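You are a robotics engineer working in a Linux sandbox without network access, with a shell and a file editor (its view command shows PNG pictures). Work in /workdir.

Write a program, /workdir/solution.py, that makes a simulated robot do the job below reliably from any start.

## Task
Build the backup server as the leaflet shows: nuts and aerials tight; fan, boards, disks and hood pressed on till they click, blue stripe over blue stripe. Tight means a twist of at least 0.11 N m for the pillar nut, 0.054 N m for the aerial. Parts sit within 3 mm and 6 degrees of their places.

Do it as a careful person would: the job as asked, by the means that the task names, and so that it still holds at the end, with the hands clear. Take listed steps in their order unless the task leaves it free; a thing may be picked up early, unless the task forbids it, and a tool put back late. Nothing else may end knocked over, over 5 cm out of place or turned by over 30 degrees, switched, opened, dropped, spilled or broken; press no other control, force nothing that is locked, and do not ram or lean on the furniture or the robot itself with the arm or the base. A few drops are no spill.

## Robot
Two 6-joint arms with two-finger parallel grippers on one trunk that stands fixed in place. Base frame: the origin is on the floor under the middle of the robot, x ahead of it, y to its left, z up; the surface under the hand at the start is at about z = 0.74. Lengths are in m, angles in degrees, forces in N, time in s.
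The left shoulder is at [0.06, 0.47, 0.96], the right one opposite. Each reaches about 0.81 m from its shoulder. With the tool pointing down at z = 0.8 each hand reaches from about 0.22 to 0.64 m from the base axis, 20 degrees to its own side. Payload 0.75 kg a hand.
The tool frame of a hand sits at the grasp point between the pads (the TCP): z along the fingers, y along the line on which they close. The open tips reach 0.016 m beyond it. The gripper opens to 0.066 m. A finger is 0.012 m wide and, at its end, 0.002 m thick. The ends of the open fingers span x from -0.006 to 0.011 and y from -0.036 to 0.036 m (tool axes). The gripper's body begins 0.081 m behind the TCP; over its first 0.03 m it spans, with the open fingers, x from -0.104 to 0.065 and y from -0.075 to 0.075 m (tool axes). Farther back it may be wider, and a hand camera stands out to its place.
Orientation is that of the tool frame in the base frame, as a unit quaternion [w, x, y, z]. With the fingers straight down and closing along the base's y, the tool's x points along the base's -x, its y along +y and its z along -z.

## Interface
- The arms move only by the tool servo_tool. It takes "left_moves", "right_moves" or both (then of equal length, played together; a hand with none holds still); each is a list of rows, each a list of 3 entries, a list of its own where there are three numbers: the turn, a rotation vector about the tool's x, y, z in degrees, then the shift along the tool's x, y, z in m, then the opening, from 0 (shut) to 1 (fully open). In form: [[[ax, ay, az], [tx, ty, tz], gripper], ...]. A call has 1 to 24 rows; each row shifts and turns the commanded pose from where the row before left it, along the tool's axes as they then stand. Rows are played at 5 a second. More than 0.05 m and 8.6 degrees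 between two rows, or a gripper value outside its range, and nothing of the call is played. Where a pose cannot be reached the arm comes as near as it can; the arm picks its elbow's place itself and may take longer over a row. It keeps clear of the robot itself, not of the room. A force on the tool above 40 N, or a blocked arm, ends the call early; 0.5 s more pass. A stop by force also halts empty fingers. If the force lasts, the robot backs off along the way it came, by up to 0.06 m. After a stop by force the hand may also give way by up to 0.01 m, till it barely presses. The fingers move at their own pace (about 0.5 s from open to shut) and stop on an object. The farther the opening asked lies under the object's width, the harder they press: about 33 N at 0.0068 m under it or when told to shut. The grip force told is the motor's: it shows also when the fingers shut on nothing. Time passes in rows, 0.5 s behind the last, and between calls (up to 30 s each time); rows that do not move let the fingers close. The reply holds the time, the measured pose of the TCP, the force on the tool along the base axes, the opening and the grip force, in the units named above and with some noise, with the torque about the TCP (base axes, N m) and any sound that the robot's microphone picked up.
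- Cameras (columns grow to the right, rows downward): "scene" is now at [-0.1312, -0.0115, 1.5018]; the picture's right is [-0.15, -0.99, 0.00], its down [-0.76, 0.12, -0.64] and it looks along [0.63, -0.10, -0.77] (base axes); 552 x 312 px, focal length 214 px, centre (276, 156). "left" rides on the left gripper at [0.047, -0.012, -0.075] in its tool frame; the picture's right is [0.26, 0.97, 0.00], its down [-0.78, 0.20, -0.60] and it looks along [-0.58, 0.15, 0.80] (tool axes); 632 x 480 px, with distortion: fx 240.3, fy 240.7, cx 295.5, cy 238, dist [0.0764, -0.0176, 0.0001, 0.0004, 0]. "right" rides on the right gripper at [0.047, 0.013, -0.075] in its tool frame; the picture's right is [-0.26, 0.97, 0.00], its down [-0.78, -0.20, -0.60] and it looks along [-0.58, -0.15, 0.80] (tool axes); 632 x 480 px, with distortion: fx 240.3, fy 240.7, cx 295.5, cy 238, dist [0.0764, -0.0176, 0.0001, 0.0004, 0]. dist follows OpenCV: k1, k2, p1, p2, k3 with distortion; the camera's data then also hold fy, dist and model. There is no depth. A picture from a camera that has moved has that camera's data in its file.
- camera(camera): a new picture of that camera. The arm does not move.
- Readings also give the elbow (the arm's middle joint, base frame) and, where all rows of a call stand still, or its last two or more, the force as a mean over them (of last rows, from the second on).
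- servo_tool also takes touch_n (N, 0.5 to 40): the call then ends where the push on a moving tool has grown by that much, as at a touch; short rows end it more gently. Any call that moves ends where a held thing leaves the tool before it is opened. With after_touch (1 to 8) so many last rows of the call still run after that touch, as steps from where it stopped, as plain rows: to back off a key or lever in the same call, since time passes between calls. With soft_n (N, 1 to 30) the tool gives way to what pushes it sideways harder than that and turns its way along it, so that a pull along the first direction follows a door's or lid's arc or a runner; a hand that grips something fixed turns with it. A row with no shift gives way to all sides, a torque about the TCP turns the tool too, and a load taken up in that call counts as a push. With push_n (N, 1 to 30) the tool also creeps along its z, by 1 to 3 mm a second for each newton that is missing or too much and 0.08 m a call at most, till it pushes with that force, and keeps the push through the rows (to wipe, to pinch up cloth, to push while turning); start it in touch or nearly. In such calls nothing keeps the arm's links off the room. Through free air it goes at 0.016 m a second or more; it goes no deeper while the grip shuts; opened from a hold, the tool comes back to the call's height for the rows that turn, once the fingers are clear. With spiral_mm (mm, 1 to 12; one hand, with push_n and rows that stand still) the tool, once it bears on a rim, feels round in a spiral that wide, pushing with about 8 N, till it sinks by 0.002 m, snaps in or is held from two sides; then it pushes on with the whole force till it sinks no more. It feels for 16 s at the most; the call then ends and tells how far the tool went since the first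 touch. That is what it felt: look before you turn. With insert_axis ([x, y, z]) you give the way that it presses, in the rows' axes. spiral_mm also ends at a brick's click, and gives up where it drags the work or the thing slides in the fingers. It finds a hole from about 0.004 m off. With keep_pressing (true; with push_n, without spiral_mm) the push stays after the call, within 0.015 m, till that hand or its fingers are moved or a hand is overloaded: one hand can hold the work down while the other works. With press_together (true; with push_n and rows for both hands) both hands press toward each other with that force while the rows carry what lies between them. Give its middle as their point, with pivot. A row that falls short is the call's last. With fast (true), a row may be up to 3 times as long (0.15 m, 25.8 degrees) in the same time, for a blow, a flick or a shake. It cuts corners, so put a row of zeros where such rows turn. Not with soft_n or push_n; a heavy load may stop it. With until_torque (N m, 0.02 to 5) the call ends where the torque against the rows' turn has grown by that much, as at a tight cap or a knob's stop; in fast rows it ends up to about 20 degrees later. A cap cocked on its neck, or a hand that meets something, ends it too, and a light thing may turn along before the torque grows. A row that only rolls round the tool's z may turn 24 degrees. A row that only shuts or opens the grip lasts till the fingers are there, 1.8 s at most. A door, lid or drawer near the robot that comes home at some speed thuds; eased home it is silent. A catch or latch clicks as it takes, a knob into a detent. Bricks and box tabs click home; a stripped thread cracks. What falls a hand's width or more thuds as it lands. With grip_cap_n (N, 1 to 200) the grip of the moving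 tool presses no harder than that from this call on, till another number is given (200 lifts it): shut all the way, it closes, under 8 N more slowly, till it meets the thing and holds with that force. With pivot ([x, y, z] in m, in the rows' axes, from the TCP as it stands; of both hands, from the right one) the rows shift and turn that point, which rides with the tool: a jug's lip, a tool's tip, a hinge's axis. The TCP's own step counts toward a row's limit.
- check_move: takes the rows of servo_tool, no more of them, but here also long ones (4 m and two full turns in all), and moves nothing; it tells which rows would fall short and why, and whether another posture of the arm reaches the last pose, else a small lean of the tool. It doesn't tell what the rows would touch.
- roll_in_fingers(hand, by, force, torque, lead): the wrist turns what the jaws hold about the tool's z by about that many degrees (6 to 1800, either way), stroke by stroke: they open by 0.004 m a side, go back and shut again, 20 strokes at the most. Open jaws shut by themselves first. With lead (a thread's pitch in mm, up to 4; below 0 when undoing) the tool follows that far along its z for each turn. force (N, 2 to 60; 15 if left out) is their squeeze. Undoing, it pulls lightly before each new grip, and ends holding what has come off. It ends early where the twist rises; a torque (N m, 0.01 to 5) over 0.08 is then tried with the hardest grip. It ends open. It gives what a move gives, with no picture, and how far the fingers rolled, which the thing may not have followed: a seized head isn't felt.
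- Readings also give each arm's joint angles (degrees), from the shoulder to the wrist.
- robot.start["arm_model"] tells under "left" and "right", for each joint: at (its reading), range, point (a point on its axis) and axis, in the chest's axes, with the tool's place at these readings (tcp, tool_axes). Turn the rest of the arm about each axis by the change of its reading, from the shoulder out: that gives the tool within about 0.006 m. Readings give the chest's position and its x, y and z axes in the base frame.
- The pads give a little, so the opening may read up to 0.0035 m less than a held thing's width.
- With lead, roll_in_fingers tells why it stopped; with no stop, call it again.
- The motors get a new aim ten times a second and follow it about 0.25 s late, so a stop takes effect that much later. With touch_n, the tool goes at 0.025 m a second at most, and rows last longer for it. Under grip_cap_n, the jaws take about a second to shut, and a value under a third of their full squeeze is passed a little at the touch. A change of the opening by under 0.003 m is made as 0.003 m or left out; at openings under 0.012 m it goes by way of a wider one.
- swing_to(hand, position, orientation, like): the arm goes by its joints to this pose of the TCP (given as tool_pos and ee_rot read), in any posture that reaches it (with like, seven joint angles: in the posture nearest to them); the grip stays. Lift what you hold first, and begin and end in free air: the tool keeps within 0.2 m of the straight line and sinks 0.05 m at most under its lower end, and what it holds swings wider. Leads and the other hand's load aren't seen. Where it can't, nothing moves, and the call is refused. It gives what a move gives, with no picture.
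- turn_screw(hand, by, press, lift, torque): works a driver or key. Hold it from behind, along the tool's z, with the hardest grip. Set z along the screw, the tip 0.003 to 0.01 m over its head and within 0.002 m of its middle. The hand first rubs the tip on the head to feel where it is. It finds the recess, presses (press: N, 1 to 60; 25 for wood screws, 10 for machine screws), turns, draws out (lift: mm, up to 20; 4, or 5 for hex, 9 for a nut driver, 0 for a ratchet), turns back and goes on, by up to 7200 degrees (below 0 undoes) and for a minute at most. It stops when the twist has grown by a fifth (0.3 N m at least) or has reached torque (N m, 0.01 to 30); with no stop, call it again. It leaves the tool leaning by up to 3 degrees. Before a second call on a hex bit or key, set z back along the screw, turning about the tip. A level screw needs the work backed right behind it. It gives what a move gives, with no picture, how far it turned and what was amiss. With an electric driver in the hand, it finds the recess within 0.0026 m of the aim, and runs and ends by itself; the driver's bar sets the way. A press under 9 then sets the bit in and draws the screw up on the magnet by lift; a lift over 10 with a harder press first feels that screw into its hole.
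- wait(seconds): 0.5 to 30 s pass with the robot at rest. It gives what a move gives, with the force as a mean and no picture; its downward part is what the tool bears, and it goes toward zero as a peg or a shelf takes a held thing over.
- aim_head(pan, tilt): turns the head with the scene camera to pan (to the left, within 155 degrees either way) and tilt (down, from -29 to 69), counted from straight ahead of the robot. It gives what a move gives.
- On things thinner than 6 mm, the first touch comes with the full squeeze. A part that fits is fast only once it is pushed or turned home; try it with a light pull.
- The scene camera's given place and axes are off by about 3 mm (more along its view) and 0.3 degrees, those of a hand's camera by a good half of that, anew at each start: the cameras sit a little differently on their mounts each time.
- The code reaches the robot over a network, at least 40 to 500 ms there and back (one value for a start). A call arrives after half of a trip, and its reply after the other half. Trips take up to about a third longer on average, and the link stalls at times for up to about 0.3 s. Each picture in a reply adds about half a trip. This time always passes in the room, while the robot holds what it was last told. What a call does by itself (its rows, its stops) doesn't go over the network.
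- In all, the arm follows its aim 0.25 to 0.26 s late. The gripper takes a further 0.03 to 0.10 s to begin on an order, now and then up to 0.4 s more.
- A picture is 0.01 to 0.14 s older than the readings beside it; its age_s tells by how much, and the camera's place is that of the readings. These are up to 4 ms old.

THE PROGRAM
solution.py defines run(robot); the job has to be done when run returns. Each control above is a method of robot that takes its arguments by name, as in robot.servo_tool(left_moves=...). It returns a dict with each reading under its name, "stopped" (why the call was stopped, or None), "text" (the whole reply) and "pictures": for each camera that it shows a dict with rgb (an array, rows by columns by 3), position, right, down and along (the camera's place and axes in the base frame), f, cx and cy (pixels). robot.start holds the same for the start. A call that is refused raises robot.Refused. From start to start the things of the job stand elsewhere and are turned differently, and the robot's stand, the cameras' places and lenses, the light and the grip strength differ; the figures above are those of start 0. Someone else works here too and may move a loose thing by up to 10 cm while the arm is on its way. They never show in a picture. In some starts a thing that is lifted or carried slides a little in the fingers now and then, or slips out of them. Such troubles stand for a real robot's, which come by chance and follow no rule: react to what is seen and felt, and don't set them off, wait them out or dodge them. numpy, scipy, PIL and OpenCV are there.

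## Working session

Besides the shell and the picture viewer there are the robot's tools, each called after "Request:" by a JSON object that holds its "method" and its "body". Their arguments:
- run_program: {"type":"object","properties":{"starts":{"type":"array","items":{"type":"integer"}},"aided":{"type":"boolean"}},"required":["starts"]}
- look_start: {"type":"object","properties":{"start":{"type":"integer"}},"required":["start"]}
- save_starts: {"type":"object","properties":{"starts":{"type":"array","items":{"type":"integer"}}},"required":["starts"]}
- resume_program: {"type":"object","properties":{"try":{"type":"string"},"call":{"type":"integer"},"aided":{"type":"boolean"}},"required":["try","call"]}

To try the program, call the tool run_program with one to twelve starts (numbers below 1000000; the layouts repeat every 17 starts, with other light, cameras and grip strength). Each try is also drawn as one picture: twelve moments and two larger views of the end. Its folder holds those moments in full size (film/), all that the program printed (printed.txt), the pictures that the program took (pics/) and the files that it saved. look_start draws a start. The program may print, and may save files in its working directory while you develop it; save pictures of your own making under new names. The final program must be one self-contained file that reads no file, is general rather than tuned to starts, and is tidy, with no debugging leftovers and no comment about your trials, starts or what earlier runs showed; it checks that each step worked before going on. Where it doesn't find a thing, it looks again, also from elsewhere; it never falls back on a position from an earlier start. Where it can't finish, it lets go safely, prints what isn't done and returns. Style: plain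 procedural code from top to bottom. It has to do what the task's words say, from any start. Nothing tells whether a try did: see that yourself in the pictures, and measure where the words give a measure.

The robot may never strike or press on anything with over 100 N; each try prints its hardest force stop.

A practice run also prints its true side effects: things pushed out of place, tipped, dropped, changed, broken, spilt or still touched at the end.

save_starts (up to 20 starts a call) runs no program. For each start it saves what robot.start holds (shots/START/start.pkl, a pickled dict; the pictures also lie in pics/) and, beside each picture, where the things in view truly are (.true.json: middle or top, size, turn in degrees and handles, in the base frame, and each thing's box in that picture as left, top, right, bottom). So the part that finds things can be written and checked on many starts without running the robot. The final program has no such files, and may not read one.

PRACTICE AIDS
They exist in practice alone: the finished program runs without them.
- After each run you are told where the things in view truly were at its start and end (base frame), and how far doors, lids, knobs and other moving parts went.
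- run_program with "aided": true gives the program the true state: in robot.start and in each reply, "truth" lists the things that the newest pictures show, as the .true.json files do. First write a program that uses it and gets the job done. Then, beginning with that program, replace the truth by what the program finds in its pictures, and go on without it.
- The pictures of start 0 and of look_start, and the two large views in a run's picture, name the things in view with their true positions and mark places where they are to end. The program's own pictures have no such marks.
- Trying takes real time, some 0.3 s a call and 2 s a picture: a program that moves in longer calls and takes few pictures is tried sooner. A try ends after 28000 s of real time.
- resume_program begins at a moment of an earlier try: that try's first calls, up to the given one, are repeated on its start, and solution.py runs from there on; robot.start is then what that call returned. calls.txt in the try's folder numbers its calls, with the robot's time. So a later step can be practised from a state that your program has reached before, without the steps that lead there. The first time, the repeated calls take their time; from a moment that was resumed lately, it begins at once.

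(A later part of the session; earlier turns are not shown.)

```bash
cd /workdir && cat src/40_arms.py src/42_room.py src/45_looking.py
```

```text
# ---------------------------------------------------------------- moving the arms

# The joints sag under gravity and have a dead band, so each aim is set beyond its goal by both.
SAG = np.array([[0, 0, 0], [-2.5, -2.1, -0.55], [0, -2.0, -0.5], [0, 0, -2.6], [0, 0, -2.6], [0, 0, 0]]) * DEG
DEAD_BAND = np.array([0.32, 0.15, 0.35, 0.1, 0.07, 0.26]) * DEG
BAND_PER_SAG = np.array([0, 0.55, 0, 0, 0, 0])
FULL_WIDTH = 0.066
LEVERS = np.array([1, 1, 1, 0.05, 0.05, 0.05])

ARMS = {}
SESSION = {}


class Trouble(Exception):
    """A step did not go as it should."""


class OutOfReach(Trouble):
    """A step cannot be done where things now stand."""


def lose(name):
    """Breaks off the step, so that this thing and what it stands on are looked for before the next try."""
    SESSION["astray"] |= {name, root_of(name) if name in NODES else name}
    raise Trouble("the " + name + " is not where it was")


def listen(reply):
    SESSION["heard"] += "".join(line for line in reply.get("text", "").splitlines() if "heard" in line)
    return reply


def take_readings(reply):
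    for hand in HANDS:
        joints = np.delete(reply[hand + "_joint angles"], 2) * DEG * JOINT_SIGNS[hand]
        slope = jacobian(hand, joints)[:3] * 0.035 * DEG
        gap = reply[hand + "_tool_pos"] - tool_pose(hand, joints)[:3, 3]
        joints += slope.T @ np.linalg.solve(slope @ slope.T + (0.08 * MM) ** 2 * np.eye(3), gap) * 0.035 * DEG
        ARMS[hand].update(joints=joints, width=reply[hand + "_width"], squeeze=reply[hand + "_grasp_force"],
                          force=np.array(reply[hand + "_wrist_force"]), torque=np.array(reply[hand + "_wrist_torque"]))
        stand_at(hand, joints)
    return listen(reply)


def sag(hand, joints):
    frames = joint_frames(hand, joints)
    elbow, wrist, tcp = frames[2][:3, 3], frames[3][:3, 3], apply(frames[5], HAND_LENGTH * Z)
    links = np.array([elbow - SHOULDERS[hand], wrist - elbow, tcp - wrist])
    axes = np.array([T[:3, :3] @ axis for T, axis in zip(frames, JOINT_AXES)])
    return (SAG * (axes @ np.cross(links, -Z).T)).sum(1)


def yielding(hand, joints, wrench):
    """How far the aims must lie beyond the joints for the tool to exert this force and torque."""
    return jacobian(hand, joints).T @ wrench / STIFFNESS


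def on_part(hand, joints, force):
    """The wrench at the TCP that puts this force on the middle of the held part."""
    held = held_by(hand)
    lever = tool_pose(hand, joints)[:3, :3] @ NODES[held]["pose"][:3, 3] if held else np.zeros(3)
    return np.r_[force, np.cross(lever, force)]


def lead(hand, joints, ways):
    """How far each aim must lie beyond its joint to move it this way (-1 or 1), or to leave it at rest (0)."""
    droop = sag(hand, joints) + yielding(hand, joints, on_part(hand, joints, ARMS[hand]["load"] * Z))
    low, high = ARMS[hand]["slack"] + ARMS[hand]["drift"] + droop + np.outer((-1, 1), DEAD_BAND + BAND_PER_SAG * np.abs(droop))
    return (high + low) / 2 + ways * np.maximum(high - low, 0) / 2


def check_hold(hand, stopped):
    name = held_by(hand)
    if name and ("left the tool" in (stopped or "") or ARMS[hand]["width"] < 0.2 * ARMS[hand]["grip"]["width"]):
        ARMS[hand]["load"] = 0.0
        pose = pose_of(name)
        del NODES[name]
        if name == "case":
            note(name, None, flat(pose[0, 3], pose[1, 3], heading(pose)), creep(8, 4))
        lose(name)


def play(hand, rows, aim):
    """Plays rows that end at these joint aims. Gives the reason if the hand was stopped on the way."""
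    stopped = None
    while rows and not stopped:
        stopped = take_readings(SESSION["robot"].servo_tool(**{hand + "_moves": rows[:24]}))["stopped"]
        rows = rows[24:]
    ARMS[hand]["aim"] = aim
    if stopped:
        hold_still(hand)
    check_hold(hand, stopped)
    return stopped


def opening_rows(hand, width):
    """The row that brings the fingers to this width while the hand stands still."""
    if width is None:
        return []
    ARMS[hand]["opening"] = float(np.clip(width / FULL_WIDTH, 0, 1))
    return [[[0, 0, 0], [0, 0, 0], ARMS[hand]["opening"]]]


def set_width(hand, width):
    play(hand, opening_rows(hand, width) * 2, ARMS[hand]["aim"])


def send(hand, aims):
    """Leads the hand through these joint aims."""
    rows = []
    for last, aim in zip([ARMS[hand]["aim"]] + aims, aims):
        whole = to_twist(inverse(tool_pose(hand, last)) @ tool_pose(hand, aim))
        count = 1 + int(max(norm(whole[:3]) / 0.045, norm(whole[3:]) / (8 * DEG), np.abs(aim - last).max() / (9 * DEG)))
        poses = [tool_pose(hand, joints) for joints in np.linspace(last, aim, count + 1)]
        steps = [to_twist(inverse(a) @ b) for a, b in zip(poses, poses[1:])]
        rows += [[(step[3:] / DEG).tolist(), step[:3].tolist(), ARMS[hand]["opening"]] for step in steps]
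    return play(hand, rows, aims[-1])


def roll(hand, angle, width=None):
    """Turns the last joint alone to this angle, after bringing the fingers to this width."""
    aim, rows = ARMS[hand]["aim"], opening_rows(hand, width)
    count = 1 + int(abs(angle - aim[5]) / (23 * DEG))
    rows += [[[0, 0, (angle - aim[5]) / count / DEG], [0, 0, 0], ARMS[hand]["opening"]]] * count
    return play(hand, rows, np.r_[aim[:5], angle])


def ways_between(hand, start, goal):
    return np.sign(goal - start) * (np.abs(goal - start) * norm(jacobian(hand, start).T * LEVERS) > 0.2 * MM)


def aims_between(hand, start, goal, rows):
    """Aims that ease the joints from one posture to another, and rest there for a row."""
    ways = ways_between(hand, start, goal)
    shares = (1 - np.cos(np.linspace(0.5 if rows > 3 else 1.5, np.pi, rows + 1)[1:])) / 2
    return [joints + lead(hand, joints, ways) for joints in start + np.outer(np.r_[shares, 1], goal - start)]


def glide(hand, goal, rows, push=0.0):
    """Moves straight to these joint readings, at the end pushing down with this force if something is in the way."""
    aims = aims_between(hand, ARMS[hand]["joints"], goal, rows)
    if push:
        aims[-1:] = [aims[-1] + yielding(hand, goal, on_part(hand, goal, -push * Z)) * share for share in (0.4, 0.8, 1, 1)]
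    return send(hand, aims)


def relax(hand):
    glide(hand, ARMS[hand]["joints"], 1)


def move(hand, stops, pace=0.03, free=True):
    """Moves by way of these joint readings, with this many metres to a row. In free air it learns from its misses."""
    arm, aims = ARMS[hand], []
    for start, goal in zip([arm["joints"]] + stops, stops):
        way = max(norm(jacobian(hand, (start + goal) / 2)[:3] @ (goal - start)), np.abs(goal - start).max() * 0.3)
        arm["drift"] *= 0.85 * np.exp(-way / 0.1)
        aims += aims_between(hand, start, goal, 2 + int(way / pace))
    if send(hand, aims):
        raise Trouble("the " + hand + " hand met something")
    if free:
        ways, short = ways_between(hand, start, goal), np.clip(goal - arm["joints"], -0.6 * DEG, 0.6 * DEG)
        arm["slack"] += np.where([ways < 0, ways > 0], 0.12 * short, 0.04 * short * np.abs(ways))
        arm["drift"] += 0.4 * short * np.abs(ways)


def settle(hand, goal, tolerance=0.8 * MM, free=True):
    """Brings the joint readings to the goal."""
    for allowed in tolerance * np.linspace(1, 2, 7):
        if norm(jacobian(hand, goal) @ (goal - ARMS[hand]["joints"]) * LEVERS) > allowed:
            move(hand, [goal], 6 * MM, free)


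def hold_still(hand):
    """Sets the aims anew to where they leave the arm at rest; a stop loses track of them."""
    aim = ARMS[hand]["joints"] + lead(hand, ARMS[hand]["joints"], 0)
    pose = tool_pose(hand, aim)
    x, y, z, w = Rotation.from_matrix(pose[:3, :3]).as_quat()
    like = np.insert(aim * JOINT_SIGNS[hand] / DEG, 2, 0)
    try:
        take_readings(SESSION["robot"].swing_to(hand=hand, position=pose[:3, 3].tolist(), orientation=[w, x, y, z], like=like.tolist()))
    except SESSION["robot"].Refused:
        pass
    ARMS[hand]["aim"] = aim


def wake_arms(robot):
    SESSION.update(robot=robot, heard="", astray=set(), dim=set(), origins={}, misses=[])
    note_hands()
    for hand in HANDS:
        ARMS[hand] = dict(opening=1.0, load=0.0, slack=np.zeros((2, 6)), drift=np.zeros(6))
    take_readings(robot.start)
    for hand in HANDS:
        hold_still(hand)


# ---------------------------------------------------------------- room to move

DECK_FRONT, DECK_TOP = 0.185, 0.836
TIP = np.array([3.3, 0, 16.66]) * MM


def finger_balls():
    """Points on a finger with its pad in y = 0, each with the margin that it is to keep."""
    shares = np.array([0, 0.04, 0.09, 0.15, 0.22, 0.3, 0.4, 0.52, 0.65, 0.8, 1])[:, None]
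    edges = (((8.6, 0), (25.5, 1)), ((-1.9, 0), (-24, 5)), ((8.6, 2), (21, 30)), ((-1.9, 2), (-22, 30)), ((3.3, 2), (0, 30)),
             ((3.3, 0), (0, 0)))
    balls = [np.array([*tip, 16.7, 0]) + shares * (np.array([*root, -45, 2]) - [*tip, 16.7, 0]) for tip, root in edges]
    return np.vstack(balls + [(x, y, z, 7) for x in (-22, 0, 24) for y in (8, 24) for z in (-51, -64, -77)]) * MM


def body_balls():
    """The rail of the fingers, the camera before it, the block behind it, and the wrist."""
    rail = [(x, y, -95, 16) for x in (-14, 0, 14) for y in np.linspace(-64, 64, 9)]
    camera = [(x, y, -84, 13) for x in (38, 54) for y in (-13, 13)]
    block = [(x, y, z, 16) for x in (-93, -74, -55) for y in (-15, 0, 15) for z in (-95, -114)]
    return np.array(rail + camera + block + [(0, 0, -130, 40), (0, 0, -165, 48), (0, 0, -200, 55)], float) * MM


FINGER_BALLS, BODY_BALLS = finger_balls(), body_balls()


def hand_balls(width):
    return np.vstack([(FINGER_BALLS + (0, width / 2, 0, 0)) * (1, side, 1, 1) for side in SIDES] + [BODY_BALLS])


def balls_of(name):
    """Points all over a thing, in its own frame."""
    shape = shape_of(name)
    if "balls" not in shape:
        points = np.vstack([shape["points"]] + [solid_corners(solid) for solid in shape["solids"]])
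        pitch = norm(shape["high"] - shape["low"]) / 22
        points = points[np.unique(np.round(points / pitch), axis=0, return_index=True)[1]]
        shape["balls"] = np.c_[points, np.zeros(len(points))]
    return shape["balls"]


def moved_balls(pose, balls):
    return np.c_[apply(pose, balls[:, :3]), balls[:, 3]]


def shape_gaps(shape, points, within):
    """How far points lie outside a shape; exact only where that is less than `within`."""
    gaps = np.maximum(shape["low"] - points, points - shape["high"]).max(-1)
    near = gaps < within
    gaps[near] = np.maximum.reduceat(points[near] @ shape["planes"][:, :3].T + shape["planes"][:, 3], shape["first"], axis=1).min(1)
    return gaps


def clearance(poses, balls, but=(), table=True, enough=0.03):
    """For each pose, the least gap between these balls and the room, leaving out some things and what rides on them."""
    points = np.einsum("...ij,bj->...bi", poses[..., :3, :3], balls[:, :3]) + poses[..., None, :3, 3]
    x, z = points[..., 0], points[..., 2]
    gaps = np.minimum(np.maximum(x - DECK_FRONT, z - DECK_TOP), 0.8 * (SESSION.get("far", 1) - x) + 0.55 * (z - TABLE_Z))
    gaps = np.minimum(gaps, z - TABLE_Z) if table else gaps
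    for name in THINGS:
        if name in NODES and not any(rides_on(name, other) for other in but):
            gaps = np.minimum(gaps, shape_gaps(shape_of(name), apply(inverse(pose_of(name)), points), enough + balls[:, 3]))
    return np.minimum((gaps - balls[:, 3]).min(-1), enough)


def moving_balls(hand):
    """The hand as it is now, with what it holds."""
    held = held_by(hand)
    return np.vstack([hand_balls(ARMS[hand]["width"])] + ([moved_balls(NODES[held]["pose"], balls_of(held))] if held else []))


def true_poses(hand, readings):
    return np.array([tool_pose(hand, joints + NODES[hand]["offsets"]) for joints in readings]) @ NODES[hand]["pose"]


def raised(hand, joints, height):
    """The posture in which the hand is this much higher, drawn back toward its shoulder as far as its reach demands."""
    pose = tool_pose(hand, joints)
    back = unit((SHOULDERS[hand] - pose[:3, 3]) * (1, 1, 0))
    options = joints_for(hand, frame(p=height * Z + np.outer(np.arange(0, 0.15, 0.005), back)) @ pose)
    options[:, 5] = joints[5] + wrap(options[:, 5] - joints[5])
    return np.clip(options[np.minimum(joint_room(options), 0).argmax()], JOINT_LOW, JOINT_HIGH)


def path_clearance(hand, stops):
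    readings = [joints for a, b in zip(stops, stops[1:]) for joints in np.linspace(a, b, 3 + int(np.abs(b - a).max() / (2.5 * DEG)))]
    return clearance(true_poses(hand, readings), moving_balls(hand), [hand]).min()


def travel(hand, goal):
    """Up, across and down to these joint readings, clear of all that is known; a load is carried no higher than needed."""
    start, balls = ARMS[hand]["joints"], moving_balls(hand)
    ends = true_poses(hand, [start, goal])
    lows = [(apply(pose, balls[:, :3])[:, 2] - balls[:, 3]).min() - TABLE_Z for pose in ends]
    paths = [[start, goal]] if norm(ends[0, :3, 3] - ends[1, :3, 3]) < 0.06 and np.abs(goal - start).max() < 0.5 else []
    paths += [[start] + [raised(hand, end, height - low) for end, low in zip((start, goal), lows) if low < height - 0.01] + [goal]
              for height in ((0.06, 0.09) if held_by(hand) else ()) + (0.13, 0.17, 0.21, 0.25)]
    wanted = min(0.8 * clearance(ends, balls, [hand]).min() - 1 * MM, 0.02)
    rooms = [min(path_clearance(hand, path), wanted) for path in paths]
    if max(rooms) < min(wanted, 0):
        raise OutOfReach("there is no free way for the " + hand + " hand")
    move(hand, paths[int(np.argmax(rooms))][1:])


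def rise(hand, height):
    move(hand, [raised(hand, ARMS[hand]["joints"], height)], 6 * MM)


def park(hand):
    goal = joints_for(hand, frame(DOWN, (0.28, SHOULDERS[hand][1], 1.04)))
    if np.abs(goal - ARMS[hand]["joints"]).max() > 8 * DEG:
        travel(hand, goal)


# ---------------------------------------------------------------- looking

def take_view(hand):
    view = make_view(listen(SESSION["robot"].camera(camera=hand))["pictures"][hand])
    view.update(hand=hand, width=ARMS[hand]["width"], joints=joints_for(hand, view["told"] @ inverse(MOUNTS[hand])))
    ARMS[hand]["joints"] = view["joints"]
    stand_at(hand, view["joints"])
    return view


def recall(view):
    """Puts the hand, in thought, where it was when it took this view."""
    stand_at(view["hand"], view["joints"])
    return view


def back_to_now():
    for hand in HANDS:
        stand_at(hand, ARMS[hand]["joints"])


def fingers_of(hand, width):
    return [(FINGERS[side], pose_of(hand) @ shift(y=side * width / 2)) for side in SIDES]


def bodies_before(hand, but=None):
    """All known things, the gap before the table, and the other hand if it is at work, with their poses."""
    worker = other(hand)
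    return ([(shape_of(name), pose_of(name)) for name in THINGS if name in NODES and name != but]
            + [(FLOOR, shift(SESSION.get("near", 0.18), 0, TABLE_Z))]
            + (fingers_of(worker, ARMS[worker]["width"]) + [(HAND_BODY, pose_of(worker))] if held_by(worker) else []))


def bodies_in(view, but=None):
    """The hand's own fingers and all that is before them, with their poses in the camera's frame."""
    eye = inverse(pose_of(view["hand"] + " camera"))
    return [(shape, eye @ pose) for shape, pose in fingers_of(view["hand"], view["width"]) + bodies_before(view["hand"], but)]


def take_in(view, name, fit, floor):
    """Lets the filter learn from a fit, but never more than `floor` allows."""
    soften = np.linalg.inv(np.eye(6) + fit["told"] @ floor)
    learn(view["hand"] + " camera", name, soften @ fit["told"], soften @ (fit["told"] + fit["trust"]) @ fit["twist"])


def finger_edges(view, pose):
    """Points on those outlines of the two fingers that stand dark against what lies behind them."""
    tip, heel = np.array([8.54, 0.05, 16.66]), np.array([-1.85, 0.05, 16.66])
    lines = ((tip, heel, np.linspace(0.25, 0.75, 5)), (heel, np.array([-23.14, 5.72, -45]), np.linspace(0.04, 0.85, 30)),
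             (tip, np.array([19.95, 30.21, -45]), np.linspace(0.04, 0.45, 30)))
    points = np.vstack([a + np.outer(shares, b - a) for a, b, shares in lines]) * MM + Y * view["width"] / 2
    steps = np.vstack([np.tile(unit(b - a), (len(shares), 1)) for a, b, shares in lines]) * MM
    points, steps, inside = (np.vstack([v * (1, side, 1) for side in SIDES]) for v in (points, steps, 0 * points + points.mean(0)))
    edges = dict(points=points, steps=steps, signed=np.ones(len(points), bool))
    pixels, normals = edge_pixels(view, edges, pose)
    outward = np.sign(((pixels - project(view, apply(pose, inside))) * normals).sum(1))
    return dict(edges, change=np.outer(outward, (150.0, 150, 150)))


def look_at_fingers(view):
    """The empty fingers tell how the camera sits on its mount."""
    hand = view["hand"]
    pose, doubt = between(hand + " camera", hand), doubt_between(hand + " camera", hand)
    edges, trust = finger_edges(view, pose), np.linalg.inv(doubt)
    twist, told, share = settle_twist(view, edges, pose, likely_twists(view, edges, pose, doubt, 1)[0], trust, 3)
    if share > 0.5:
        take_in(view, hand, dict(twist=twist, told=told, trust=trust), spread(0.3, 0.3))


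def calibrate(views):
    """Looks at each hand's fingers before the brightest background that its views offer."""
    for hand in HANDS:
        own = [view for view in views if view["hand"] == hand]
        merged = dict(own[-1], image=np.max([view["image"] for view in own], axis=0))
        merged.pop("slopes", None)
        look_at_fingers(recall(merged))


def fit_thing(view, name, extra=0):
    camera = view["hand"] + " camera"
    doubt = doubt_between(camera, name) + spread(0.05, 0.05) + extra
    shaded = name == "case" and holder_of("hood") and norm(between("case", "hood")[:2, 3]) < 0.05
    shape = SHAPES["shaded case"] if shaded else shape_of(name)
    return fit_shape(view, shape, between(camera, name), doubt, bodies_in(view, name), pose_of(camera)[2, :3])


def notice(view, name, shifted=np.zeros((6, 6)), mover=None):
    """Looks for a thing where it should be, or within the doubt `shifted` by which it or `mover` may have gone.

    True if it is there, False if not, None if this view cannot tell.
    """
    fit = fit_thing(view, name, shifted)
    if fit is None:
        return None
    if fit["share"] < (0.42 if shifted.any() else 0.22 if root_of(name) in SESSION["dim"] else 0.33) or fit["surprise"] > 6:
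        return False
    shape = shape_of(name)
    loosen(mover or name, shifted)
    take_in(view, name, fit, spread_about(frame(p=fit["edges"]["points"].mean(0)), 0.12, 0.012 / norm(shape["high"] - shape["low"])))
    return True


def face_of(name):
    """What shows of a thing: of the closed case, that is the hood."""
    return "hood" if name == "case" and in_place("hood") else name


def creep(shifts, turns):
    """The doubt that comes of a thing sliding on the table."""
    return spread((shifts, shifts, 0.1), (0.1, 0.1, turns))


def slip(hand, shifts, turns):
    """The doubt that comes of the held part sliding between the pads."""
    return spread_about(ARMS[hand]["grip"]["pads"], (shifts, 0.03, shifts), (0.1, turns, 0.1))


def shown(view, name):
    """How large a thing stands in a view, counting only what is not hidden."""
    eye, shape = inverse(pose_of(recall(view)["hand"] + " camera")), shape_of(name)
    probes = np.array([(x, y, 0.8) for x in np.linspace(0, 1, 4) for y in np.linspace(0, 1, 4)])
    points = apply(eye @ pose_of(name), shape["low"] + (shape["high"] - shape["low"]) * probes)
    clear = in_picture(view, project(view, points)) & (points[:, 2] > 0.02)
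    others = bodies_in(view, name)[:len(FINGERS) if name in HOLDERS else None]
    clear &= cast(points / points[:, 2:], others, eye[:3, 2])[0] > points[:, 2]
    return clear.mean() ** 2 * max(-unit(points.mean(0)) @ eye[:3, 2], 0) / norm(points.mean(0))


def make_sure(view, name):
    """Learns from a view where a thing is, and what it rides on. Breaks off if they are gone."""
    root = root_of(name)
    seen = [notice(view, thing) for thing in dict.fromkeys((face_of(root), face_of(name)))]
    if False in seen and True not in seen and not any(notice(view, face_of(root), creep(*far), root) for far in ((3, 2), (8, 4))):
        lose(root)


def look(hand, *names):
    """Takes a picture and learns from it where the held part and these things are."""
    view, held = take_view(hand), held_by(hand)
    if held is None:
        look_at_fingers(view)
    elif kind_of(held) not in EDGE_ON:
        loosen(held, slip(hand, 0.25, 0.25))
        if notice(view, held) is False:
            notice(view, held, slip(hand, 4, 9))
    for name in names:
        make_sure(view, name)
    return view


def look_round(view, but=None):
    """Checks that the other things in plain view are still in their places."""
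    for name in THINGS:
        if name in NODES and NODES[name]["parent"] is None and name not in SESSION["dim"] | {but}:
            if shown(view, face_of(name)) > 3:
                make_sure(view, name)
```

```bash
cd /workdir && cat src/47_search.py
```

```text
# ---------------------------------------------------------------- searching the table

CELL = 3 * MM
CELLS = np.stack(np.meshgrid(np.arange(0.14, 0.72, CELL), np.arange(-0.45, 0.60, CELL), indexing="ij"), -1)
LYING = {"nut": at(-20, 0, 4.46) @ spin(Y, 82.3 * DEG), "aerial": at(-40, 0, 7.1) @ spin(Y, 91.8 * DEG)}
# The colour that gives a thing away, the height at which it shows (mm), and the turns that its patch leaves open.
SIGNS = {"case": ("board", 10, (0, 180)), "hood": ("hood", 86, (0, 180)), "card holder": ("wood", 14, (0, 180)),
         "peg holder": ("wood", 14, (0, 180)), "fan": ("red", 10, (0, 22, 45, 67)), "nut": ("brass", 8, (0, 180)),
         "heat sink": ("fins", 20, (0, 22, 45, 67, 90, 112, 135, 157)),
         "aerial": ("black", 8, (0, 180))}


def rests_of(name):
    """The ways in which a thing may rest on the table."""
    return ([LYING[kind_of(name)]] if kind_of(name) in LYING else []) + [np.eye(4)]


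def tint(rgb):
    """Redness, blueness and brightness, as logarithms against the table's colour."""
    level = np.log((np.asarray(rgb, np.float32) + 8) / (np.array(LOOKS["table"][0], np.float32) + 8))
    return np.stack([level[..., 0] - level[..., 1], level[..., 2] - level[..., 1], level[..., 1]], -1)


def likeness(view, look):
    """How much each pixel looks like this material, from 0 to 1."""
    if "tint" not in view:
        view["tint"] = tint(view["image"] / view["gain"].astype(np.float32))
    aim = tint(LOOKS["table" if look == "fins" else look][0])
    colour, strength = view["tint"][..., :2], norm(aim[:2])
    if strength < 0.2:
        off = (view["tint"] - aim) / (0.07 + 0.1 * strength, 0.07 + 0.1 * strength, {"table": 0.5, "hood": 0.3}.get(look, 0.7))
    else:
        along, across = colour @ aim[:2] / strength, colour @ (aim[1], -aim[0]) / strength
        off = np.dstack([np.log(np.maximum(along, 1e-3) / strength) / (0.45 if look == "wood" else 0.75),
                         np.arctan2(across, along) / 0.25, (view["tint"][..., 2] - aim[2]) / 0.8])
    like = np.exp(-0.5 * (np.square(np.square(off))).sum(-1)).astype(np.float32)
    if look == "fins":
        grey = np.log(view["rgb"].mean(-1, dtype=np.float32) + 20)
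        stripes = cv2.medianBlur(cv2.blur(np.abs(grey - cv2.medianBlur(grey, 5)), (3, 3)), 5)
        like = cv2.blur(like, (5, 5)) * np.clip(stripes / 0.04 - 0.5, 0, 1)
    return like


def camera_of(view):
    node = NODES[view["hand"]]
    return tool_pose(view["hand"], view["joints"] + node["offsets"]) @ NODES[view["hand"] + " camera"]["pose"]


def table_map(views, look, height, but=None):
    """For each cell of the table, the best likeness that any view shows at this height over it.

    Fingers and shaded walls are black too, so for that look only cells count that nothing known hides.
    """
    points = np.dstack([CELLS, np.full(CELLS.shape[:2], TABLE_Z + height)])
    best = np.zeros(CELLS.shape[:2], np.float32)
    for view in views:
        seen = apply(inverse(camera_of(view)), points)
        pixels = project(view, seen)
        shows = in_picture(view, pixels) & (seen[..., 2] > 0.05)
        if look == "black":
            shows &= SESSION["bare"] > 0
            shows[shows] = cast(seen[shows] / seen[shows, 2:], bodies_in(recall(view), but), Z)[0] > seen[shows, 2]
            shows = cv2.erode(shows.astype(np.uint8), np.ones((3, 3)))
        best = np.maximum(best, sample(likeness(view, look), pixels) * shows)
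    return best


def stencil(shape, rest, look):
    """The thing from above: positive where it has this look, negative on a band round that patch."""
    size = int(np.abs(apply(rest, [shape["low"], shape["high"]])).max() * 1.5 / CELL + 7)
    inside = np.zeros((2 * size + 1, 2 * size + 1), np.uint8)
    for solid in [solid for solid in shape["solids"] if solid["look"] == look or solid["seen"] == 1]:
        outline = apply(rest, solid_corners(solid))[:, 1::-1] / CELL + size
        cv2.fillConvexPoly(inside, cv2.convexHull(np.round(outline * 16).astype(np.int32)), int(solid["look"] == look), shift=4)
    outer = cv2.fillConvexPoly(inside.copy(), cv2.convexHull(cv2.findNonZero(inside)), 1)
    band = cv2.dilate(outer, np.ones((11, 11))) - cv2.dilate(outer, np.ones((3, 3)))
    return (inside / inside.sum() - band / band.sum()).astype(np.float32)


def likely_places(name, views, rest, count):
    """The poses on the table at which the views show the most of the thing's colour."""
    look, height, turns = SIGNS[kind_of(name)]
    found = table_map(views, look, height * MM, name)
    for thing in THINGS:
        if thing in NODES and not rides_on(thing, name) and pose_of(thing)[2, 3] < TABLE_Z + 0.05:
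            if SIGNS.get(kind_of(thing), ("",))[0] == look or kind_of(thing) in ("hood", "disk"):
                found[covered(thing, CELL)] = 0
    if kind_of(name) == "aerial":
        found += covered("hood", 0) * table_map(views, look, pose_of("hood")[2, 3] - TABLE_Z + (86 + height) * MM, name)
    kernel = stencil(shape_of(name), rest, look)
    yaws = np.arange(0, 360 if name == "case" else 180, 5 if len(turns) < 3 else 30)
    middle = (len(kernel) // 2,) * 2
    scores = np.array([cv2.filter2D(found, -1, cv2.warpAffine(kernel, cv2.getRotationMatrix2D(middle, float(yaw), 1), kernel.shape),
                                    borderType=cv2.BORDER_CONSTANT) for yaw in yaws])
    best, places = scores.max(0), []
    while len(places) < count and best.max() > 0.15:
        cell = np.unravel_index(best.argmax(), best.shape)
        places.append([flat(*CELLS[cell], (yaws[scores[:, cell[0], cell[1]].argmax()] + extra) * DEG) for extra in turns])
        best[norm(CELLS - CELLS[cell]) < 0.025] = 0
    return places


def best_first(views, name):
    worth = [shown(view, name) for view in views]
    return [views[i] for i in np.argsort(worth)[::-1] if worth[i] > 0.05 * max(worth)]


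def support(view, name):
    """The share of a thing's edges that the view shows at their places."""
    eye = inverse(pose_of(recall(view)["hand"] + " camera"))
    pose = eye @ pose_of(name)
    edges = visible_edges(view, shape_of(name), pose, bodies_in(view), eye[:3, 2])
    if len(edges["points"]) < 8:
        return 0.25
    find_edges(view, edges, pose, 4)
    return edge_misfit(view, edges, pose, 2.5)[1].mean()


def stored_in(holder):
    return [part for part in STORES if STORES[part][0] == holder and part not in SESSION["origins"]]


def lay(name, place, rest, shifts, turns):
    """Notes a thing as resting on the table; a holder is noted with its parts."""
    rolls = kind_of(name) in RODS and rest[2, 2] < 0.9
    note(name, None, place @ rest,
         spread_about(inverse(rest), (shifts, shifts, 7 if rolls else 0.2), (0.1, 15 if rolls else 0.1, turns)))
    for part in stored_in(name):
        note(part, name, STORES[part][1], spread((0.5, 0.5, 0.2), 1.0))


def on_top(name, place, rest):
    """The place, lifted till the thing lies on what is there."""
    lifted = frame(p=np.outer(np.arange(0, 0.11, 2 * MM), Z)) @ place
    return lifted[(clearance(lifted @ rest, balls_of(name), [name], table=False) > -1.5 * MM).argmax()]


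def credit(name):
    """How credible a thing is where it is noted: not at all where its twin is, and less where the fingers have missed it."""
    if any(kind_of(twin) == kind_of(name) and norm(between(twin, name)[:3, 3]) < 8 * MM
           for twin in THINGS if twin in NODES and twin != name):
        return 0
    return 0.75 ** sum(missed == name and norm(place - pose_of(name)[:3, 3]) < 0.012 for missed, place in SESSION["misses"])


def trial_places(name, views, rest):
    """Fits a thing at its likely places. Gives each one that a view bears out, with its score."""
    trials, turns = [], 3 if name in LARGE else 9
    for places in likely_places(name, views, rest, 3):
        if name not in LARGE:
            tops = [on_top(name, place, rest) for place in places]
            places = [top for top in tops if top[2, 3] > TABLE_Z + 4 * MM] + places
        lay(name, places[0], rest, 4, turns)
        for view in best_first(views, name)[:1 if name in LARGE else 2]:
            for place in places:
                lay(name, place, rest, 4, turns)
                fit = fit_thing(recall(view), name)
                if fit is not None and fit["share"] > 0.3:
                    NODES[name]["pose"] = pose_of(view["hand"] + " camera") @ fit["pose"]
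                    shares = [fit["share"]] + [support(view, part) for part in stored_in(name)]
                    score = np.mean(shares) * (1 - 5 / len(fit["edges"]["points"]))
                    trials += [(score * credit(name), place, rest, turns)] if score > 0.36 and credit(name) else []
        if trials and max(trial[0] for trial in trials) > 0.62:
            break
    return trials


def search(name, views, rests):
    """Looks for a thing anywhere on the table, resting in one of these ways, and notes it. False if no view shows it."""
    before = beliefs()
    trials = [trial for rest in rests for trial in trial_places(name, views, rest)]
    if not trials:
        believe(*before)
        return False
    place, rest, turns = max(trials, key=lambda trial: trial[0])[1:]
    lay(name, place, rest, 4, turns)
    for view in best_first(views, name):
        notice(recall(view), name)
    return True


def ground(name):
    """Takes in that a loose part touches what lies under it."""
    drops = np.arange(6, -12, -0.25) * MM
    clear = clearance(frame(p=np.outer(drops, Z)) @ pose_of(name), balls_of(name), [name]) > 0
    if clear[0] and not clear[-1]:
        level = frame(pose_of(name)[:3, :3].T)
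        insist(None, name, above(pose_of(name), drops[clear.argmin()]), spread_about(level, (50, 50, 0.4), 90))


def think_again(views):
    """Goes through the views once more from the present estimate, which is now near enough for every fit."""
    DOUBT[:] = 0
    for hand in HANDS:
        loosen(hand, WOBBLE)
        loosen(hand + " camera", MOUNT_DOUBT)
        loosen(hand + " joints", 0.15 * OFFSETS_DOUBT)
    calibrate(views)
    found = [name for name in THINGS if name in NODES and NODES[name]["parent"] is None]
    for name in found:
        rest = rests_of(name)[0]
        lay(name, pose_of(name) @ inverse(rest), rest, 4, 3)
    for name in found:
        for view in best_first(views, name):
            notice(recall(view), name)
        if kind_of(name) in RODS:
            ground(name)


def covered(name, margin, pose=None):
    """The cells of the table that lie under a thing or within this margin of it."""
    shape, pose = shape_of(name), pose_of(name) if pose is None else pose
    corners = apply(pose, shape["low"] + (shape["high"] - shape["low"]) * np.array(list(np.ndindex(2, 2, 2))))
    cells = np.zeros(CELLS.shape[:2], np.uint8)
    cv2.fillConvexPoly(cells, cv2.convexHull(np.round((corners[:, :2] - CELLS[0, 0])[:, ::-1] / CELL).astype(np.int32)), 1)
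    return cv2.distanceTransform(1 - cells, cv2.DIST_L2, 5) * CELL <= margin


def map_the_table(views):
    """Notes for each cell how far it is from the table's edges and from things that are no part of the job."""
    bare = table_map(views, "table", 0) > 0.3
    under = np.any([covered(name, 0) for name in THINGS], axis=0)
    rows, columns = np.flatnonzero(under.any(1)), np.flatnonzero(under.any(0))
    SESSION["far"] = CELLS[rows[-1], 0, 0] + 0.01
    bare |= np.any([covered(name, 0.045 if name == "hood" else 0.02) for name in THINGS], axis=0)
    near = np.flatnonzero(bare[:, columns[0]:columns[-1]].mean(1) > 0.75)[0]
    SESSION["near"] = CELLS[near, 0, 0]
    bare[:near] = bare[rows[-1] + 4:] = bare[:, :max(columns[0] - 3, 0)] = False
    bare = cv2.medianBlur(bare.astype(np.uint8), 5)
    SESSION["bare"] = cv2.distanceTransform(np.pad(bare, 1), cv2.DIST_L2, 5)[1:-1, 1:-1] * CELL


def camera_at(x, y, z, tip, swivel):
    """A hand's camera that looks down, tipped forward and swivelled by so many degrees."""
    return frame(turn(Z, swivel * DEG) @ turn(Y, -tip * DEG) @ np.array([[0, 1, 0], [1, 0, 0], [0, 0, -1]]), (x, y, z))


LOOKOUTS = ({"left": ((0.30, 0.13, 1.09, 22, 0), (0.31, 0.10, 1.12, 48, -10), (0.33, 0.33, 1.12, 50, 5), (0.29, 0.32, 1.13, 28, 0)),
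             "right": ((0.30, -0.13, 1.09, 20, 0), (0.28, -0.06, 1.12, 38, 10), (0.34, -0.14, 1.12, 52, 0))},
            {"left": ((0.42, 0.19, 1.08, 38, -30), (0.47, 0.32, 1.08, 34, 0), (0.29, 0.05, 1.08, 24, -20), (0.38, 0.46, 1.10, 25, 0)),
             "right": ((0.42, -0.19, 1.08, 38, 30), (0.47, -0.33, 1.08, 32, 10), (0.30, -0.30, 1.08, 15, 0))})


def views_from(lookouts):
    views = []
    for hand in HANDS:
        if held_by(hand) != "hood":
            park(other(hand))
            if not held_by(hand):
                set_width(hand, FULL_WIDTH)
            for lookout in lookouts[hand]:
                travel(hand, joints_for(hand, camera_at(*lookout) @ inverse(MOUNTS[hand])))
                views.append(take_view(hand))
            park(hand)
    return views


def first_survey():
    """Finds all that the job needs, and maps the table."""
    views = []
    for lookouts in LOOKOUTS:
        views += views_from(lookouts)
        calibrate(views)
        missing = [name for name in LARGE + ("fan", "heat sink", "nut 1", "nut 2")
                   if name not in NODES and not search(name, views, rests_of(name)[:1])]
        if not missing:
            think_again(views)
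            map_the_table(views)
        back_to_now()
        if not missing:
            return
    raise Trouble("not found: " + ", ".join(missing))


def still_near(name, views):
    """Looks for a thing within a few centimetres of where it was."""
    face = face_of(name)
    return any([notice(recall(view), face, creep(shifts, shifts / 2), name)
                for view, shifts in zip(best_first(views, face), (8, 2, 2))])


def sits_on_seat(name):
    """True if a part stands on its seat, whether fast or not."""
    offs = np.array([to_twist(pose) for pose in inverse(SEATS[name][1]) @ between(SEATS[name][0], name) @ seat_turns(name)])
    return norm(offs * (1, 1, 0.5, 0.02, 0.02, 0.01)).min() < 3.5 * MM


def find_large(name, views):
    """Notes where the views show the case, the hood or a holder that has gone astray. False if they do not."""
    if name in NODES and still_near(name, views):
        return True
    if face_of(name) == name:
        return search(name, views, rests_of(name))
    seat = SEATS["hood"][1]
    if not search("hood", views, [seat]):
        return False
    note("case", None, pose_of("hood") @ inverse(seat), creep(2, 1))
    note("hood", "case", seat, spread(0.2, 0.1))
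    return True


def haunts(name):
    """Where a part may be (parent, pose, doubt): where it was, where it was taken from, and on its seat.

    The processor has no colour that gives it away, so it is also tried all round those places.
    """
    base, seat = SEATS[name]
    nodes = [node for node in (NODES.get(name), SESSION["origins"].get(name)) if node]
    if name in SESSION["origins"] and (base == "case" or in_place(base)):
        nodes.append(dict(parent=base, pose=seat @ shift(z=2 * MM)))
    places = [(node["parent"], node["pose"], spread(2, 3)) for node in nodes]
    if name == "processor":
        ends, spots = np.array([(pose_of(parent) @ pose)[:2, 3] for parent, pose, _ in places]), CELLS[::12, ::12].reshape(-1, 2)
        near = (norm(spots[:, None] - ends).mean(1) < norm(ends - ends.mean(0)).mean() + 0.08) & (SESSION["bare"][::12, ::12].ravel() > 0)
        places += [(None, on_top(name, flat(*spot, 0), np.eye(4)), spread((8, 8, 1), (0.5, 0.5, 18))) for spot in spots[near]]
    return places


def find_small(name, views):
    """Notes where the views best show a part that has gone astray. False if nowhere."""
    before, trials, base = beliefs(), [], SEATS[name][0]
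    for haunt in haunts(name) + [None]:
        believe(*before)
        if haunt:
            note(name, *haunt)
            found = any([notice(recall(view), name) for view in best_first(views, name)[:2]])
        else:
            found = kind_of(name) in SIGNS and search(name, views, rests_of(name))
        share = np.mean([support(view, name) for view in best_first(views, name)[:3]] or 0) if found else 0
        trials += [(share * credit(name), beliefs())] if share > 0.4 and credit(name) else []
    believe(*max(trials, key=lambda trial: trial[0])[1] if trials else before)
    if trials and base in NODES and sits_on_seat(name):
        attach(name, base)
    elif trials and NODES[name]["parent"] in (None, base):
        attach(name, None)
        ground(name)
    if trials:
        SESSION["origins"].setdefault(name, dict(NODES[name]))
    return bool(trials)


def find_strays():
    """Looks all over the table for the things that have gone astray."""
    views = []
    for lookouts in LOOKOUTS:
        views += views_from(lookouts) if SESSION["astray"] else []
        for name in sorted(SESSION["astray"], key=lambda name: (name not in LARGE, THINGS.index(name))):
            was = pose_of(name)[:3, 3] if name in NODES else np.zeros(3)
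            if (find_large if name in LARGE else find_small)(name, views):
                SESSION["astray"].remove(name)
                if norm(pose_of(name)[:3, 3] - was) < 5 * MM and name not in [missed for missed, _ in SESSION["misses"]]:
                    SESSION["dim"].add(name)
        back_to_now()
    if SESSION["astray"]:
        raise Trouble("nowhere to be seen: " + ", ".join(SESSION["astray"]))
```

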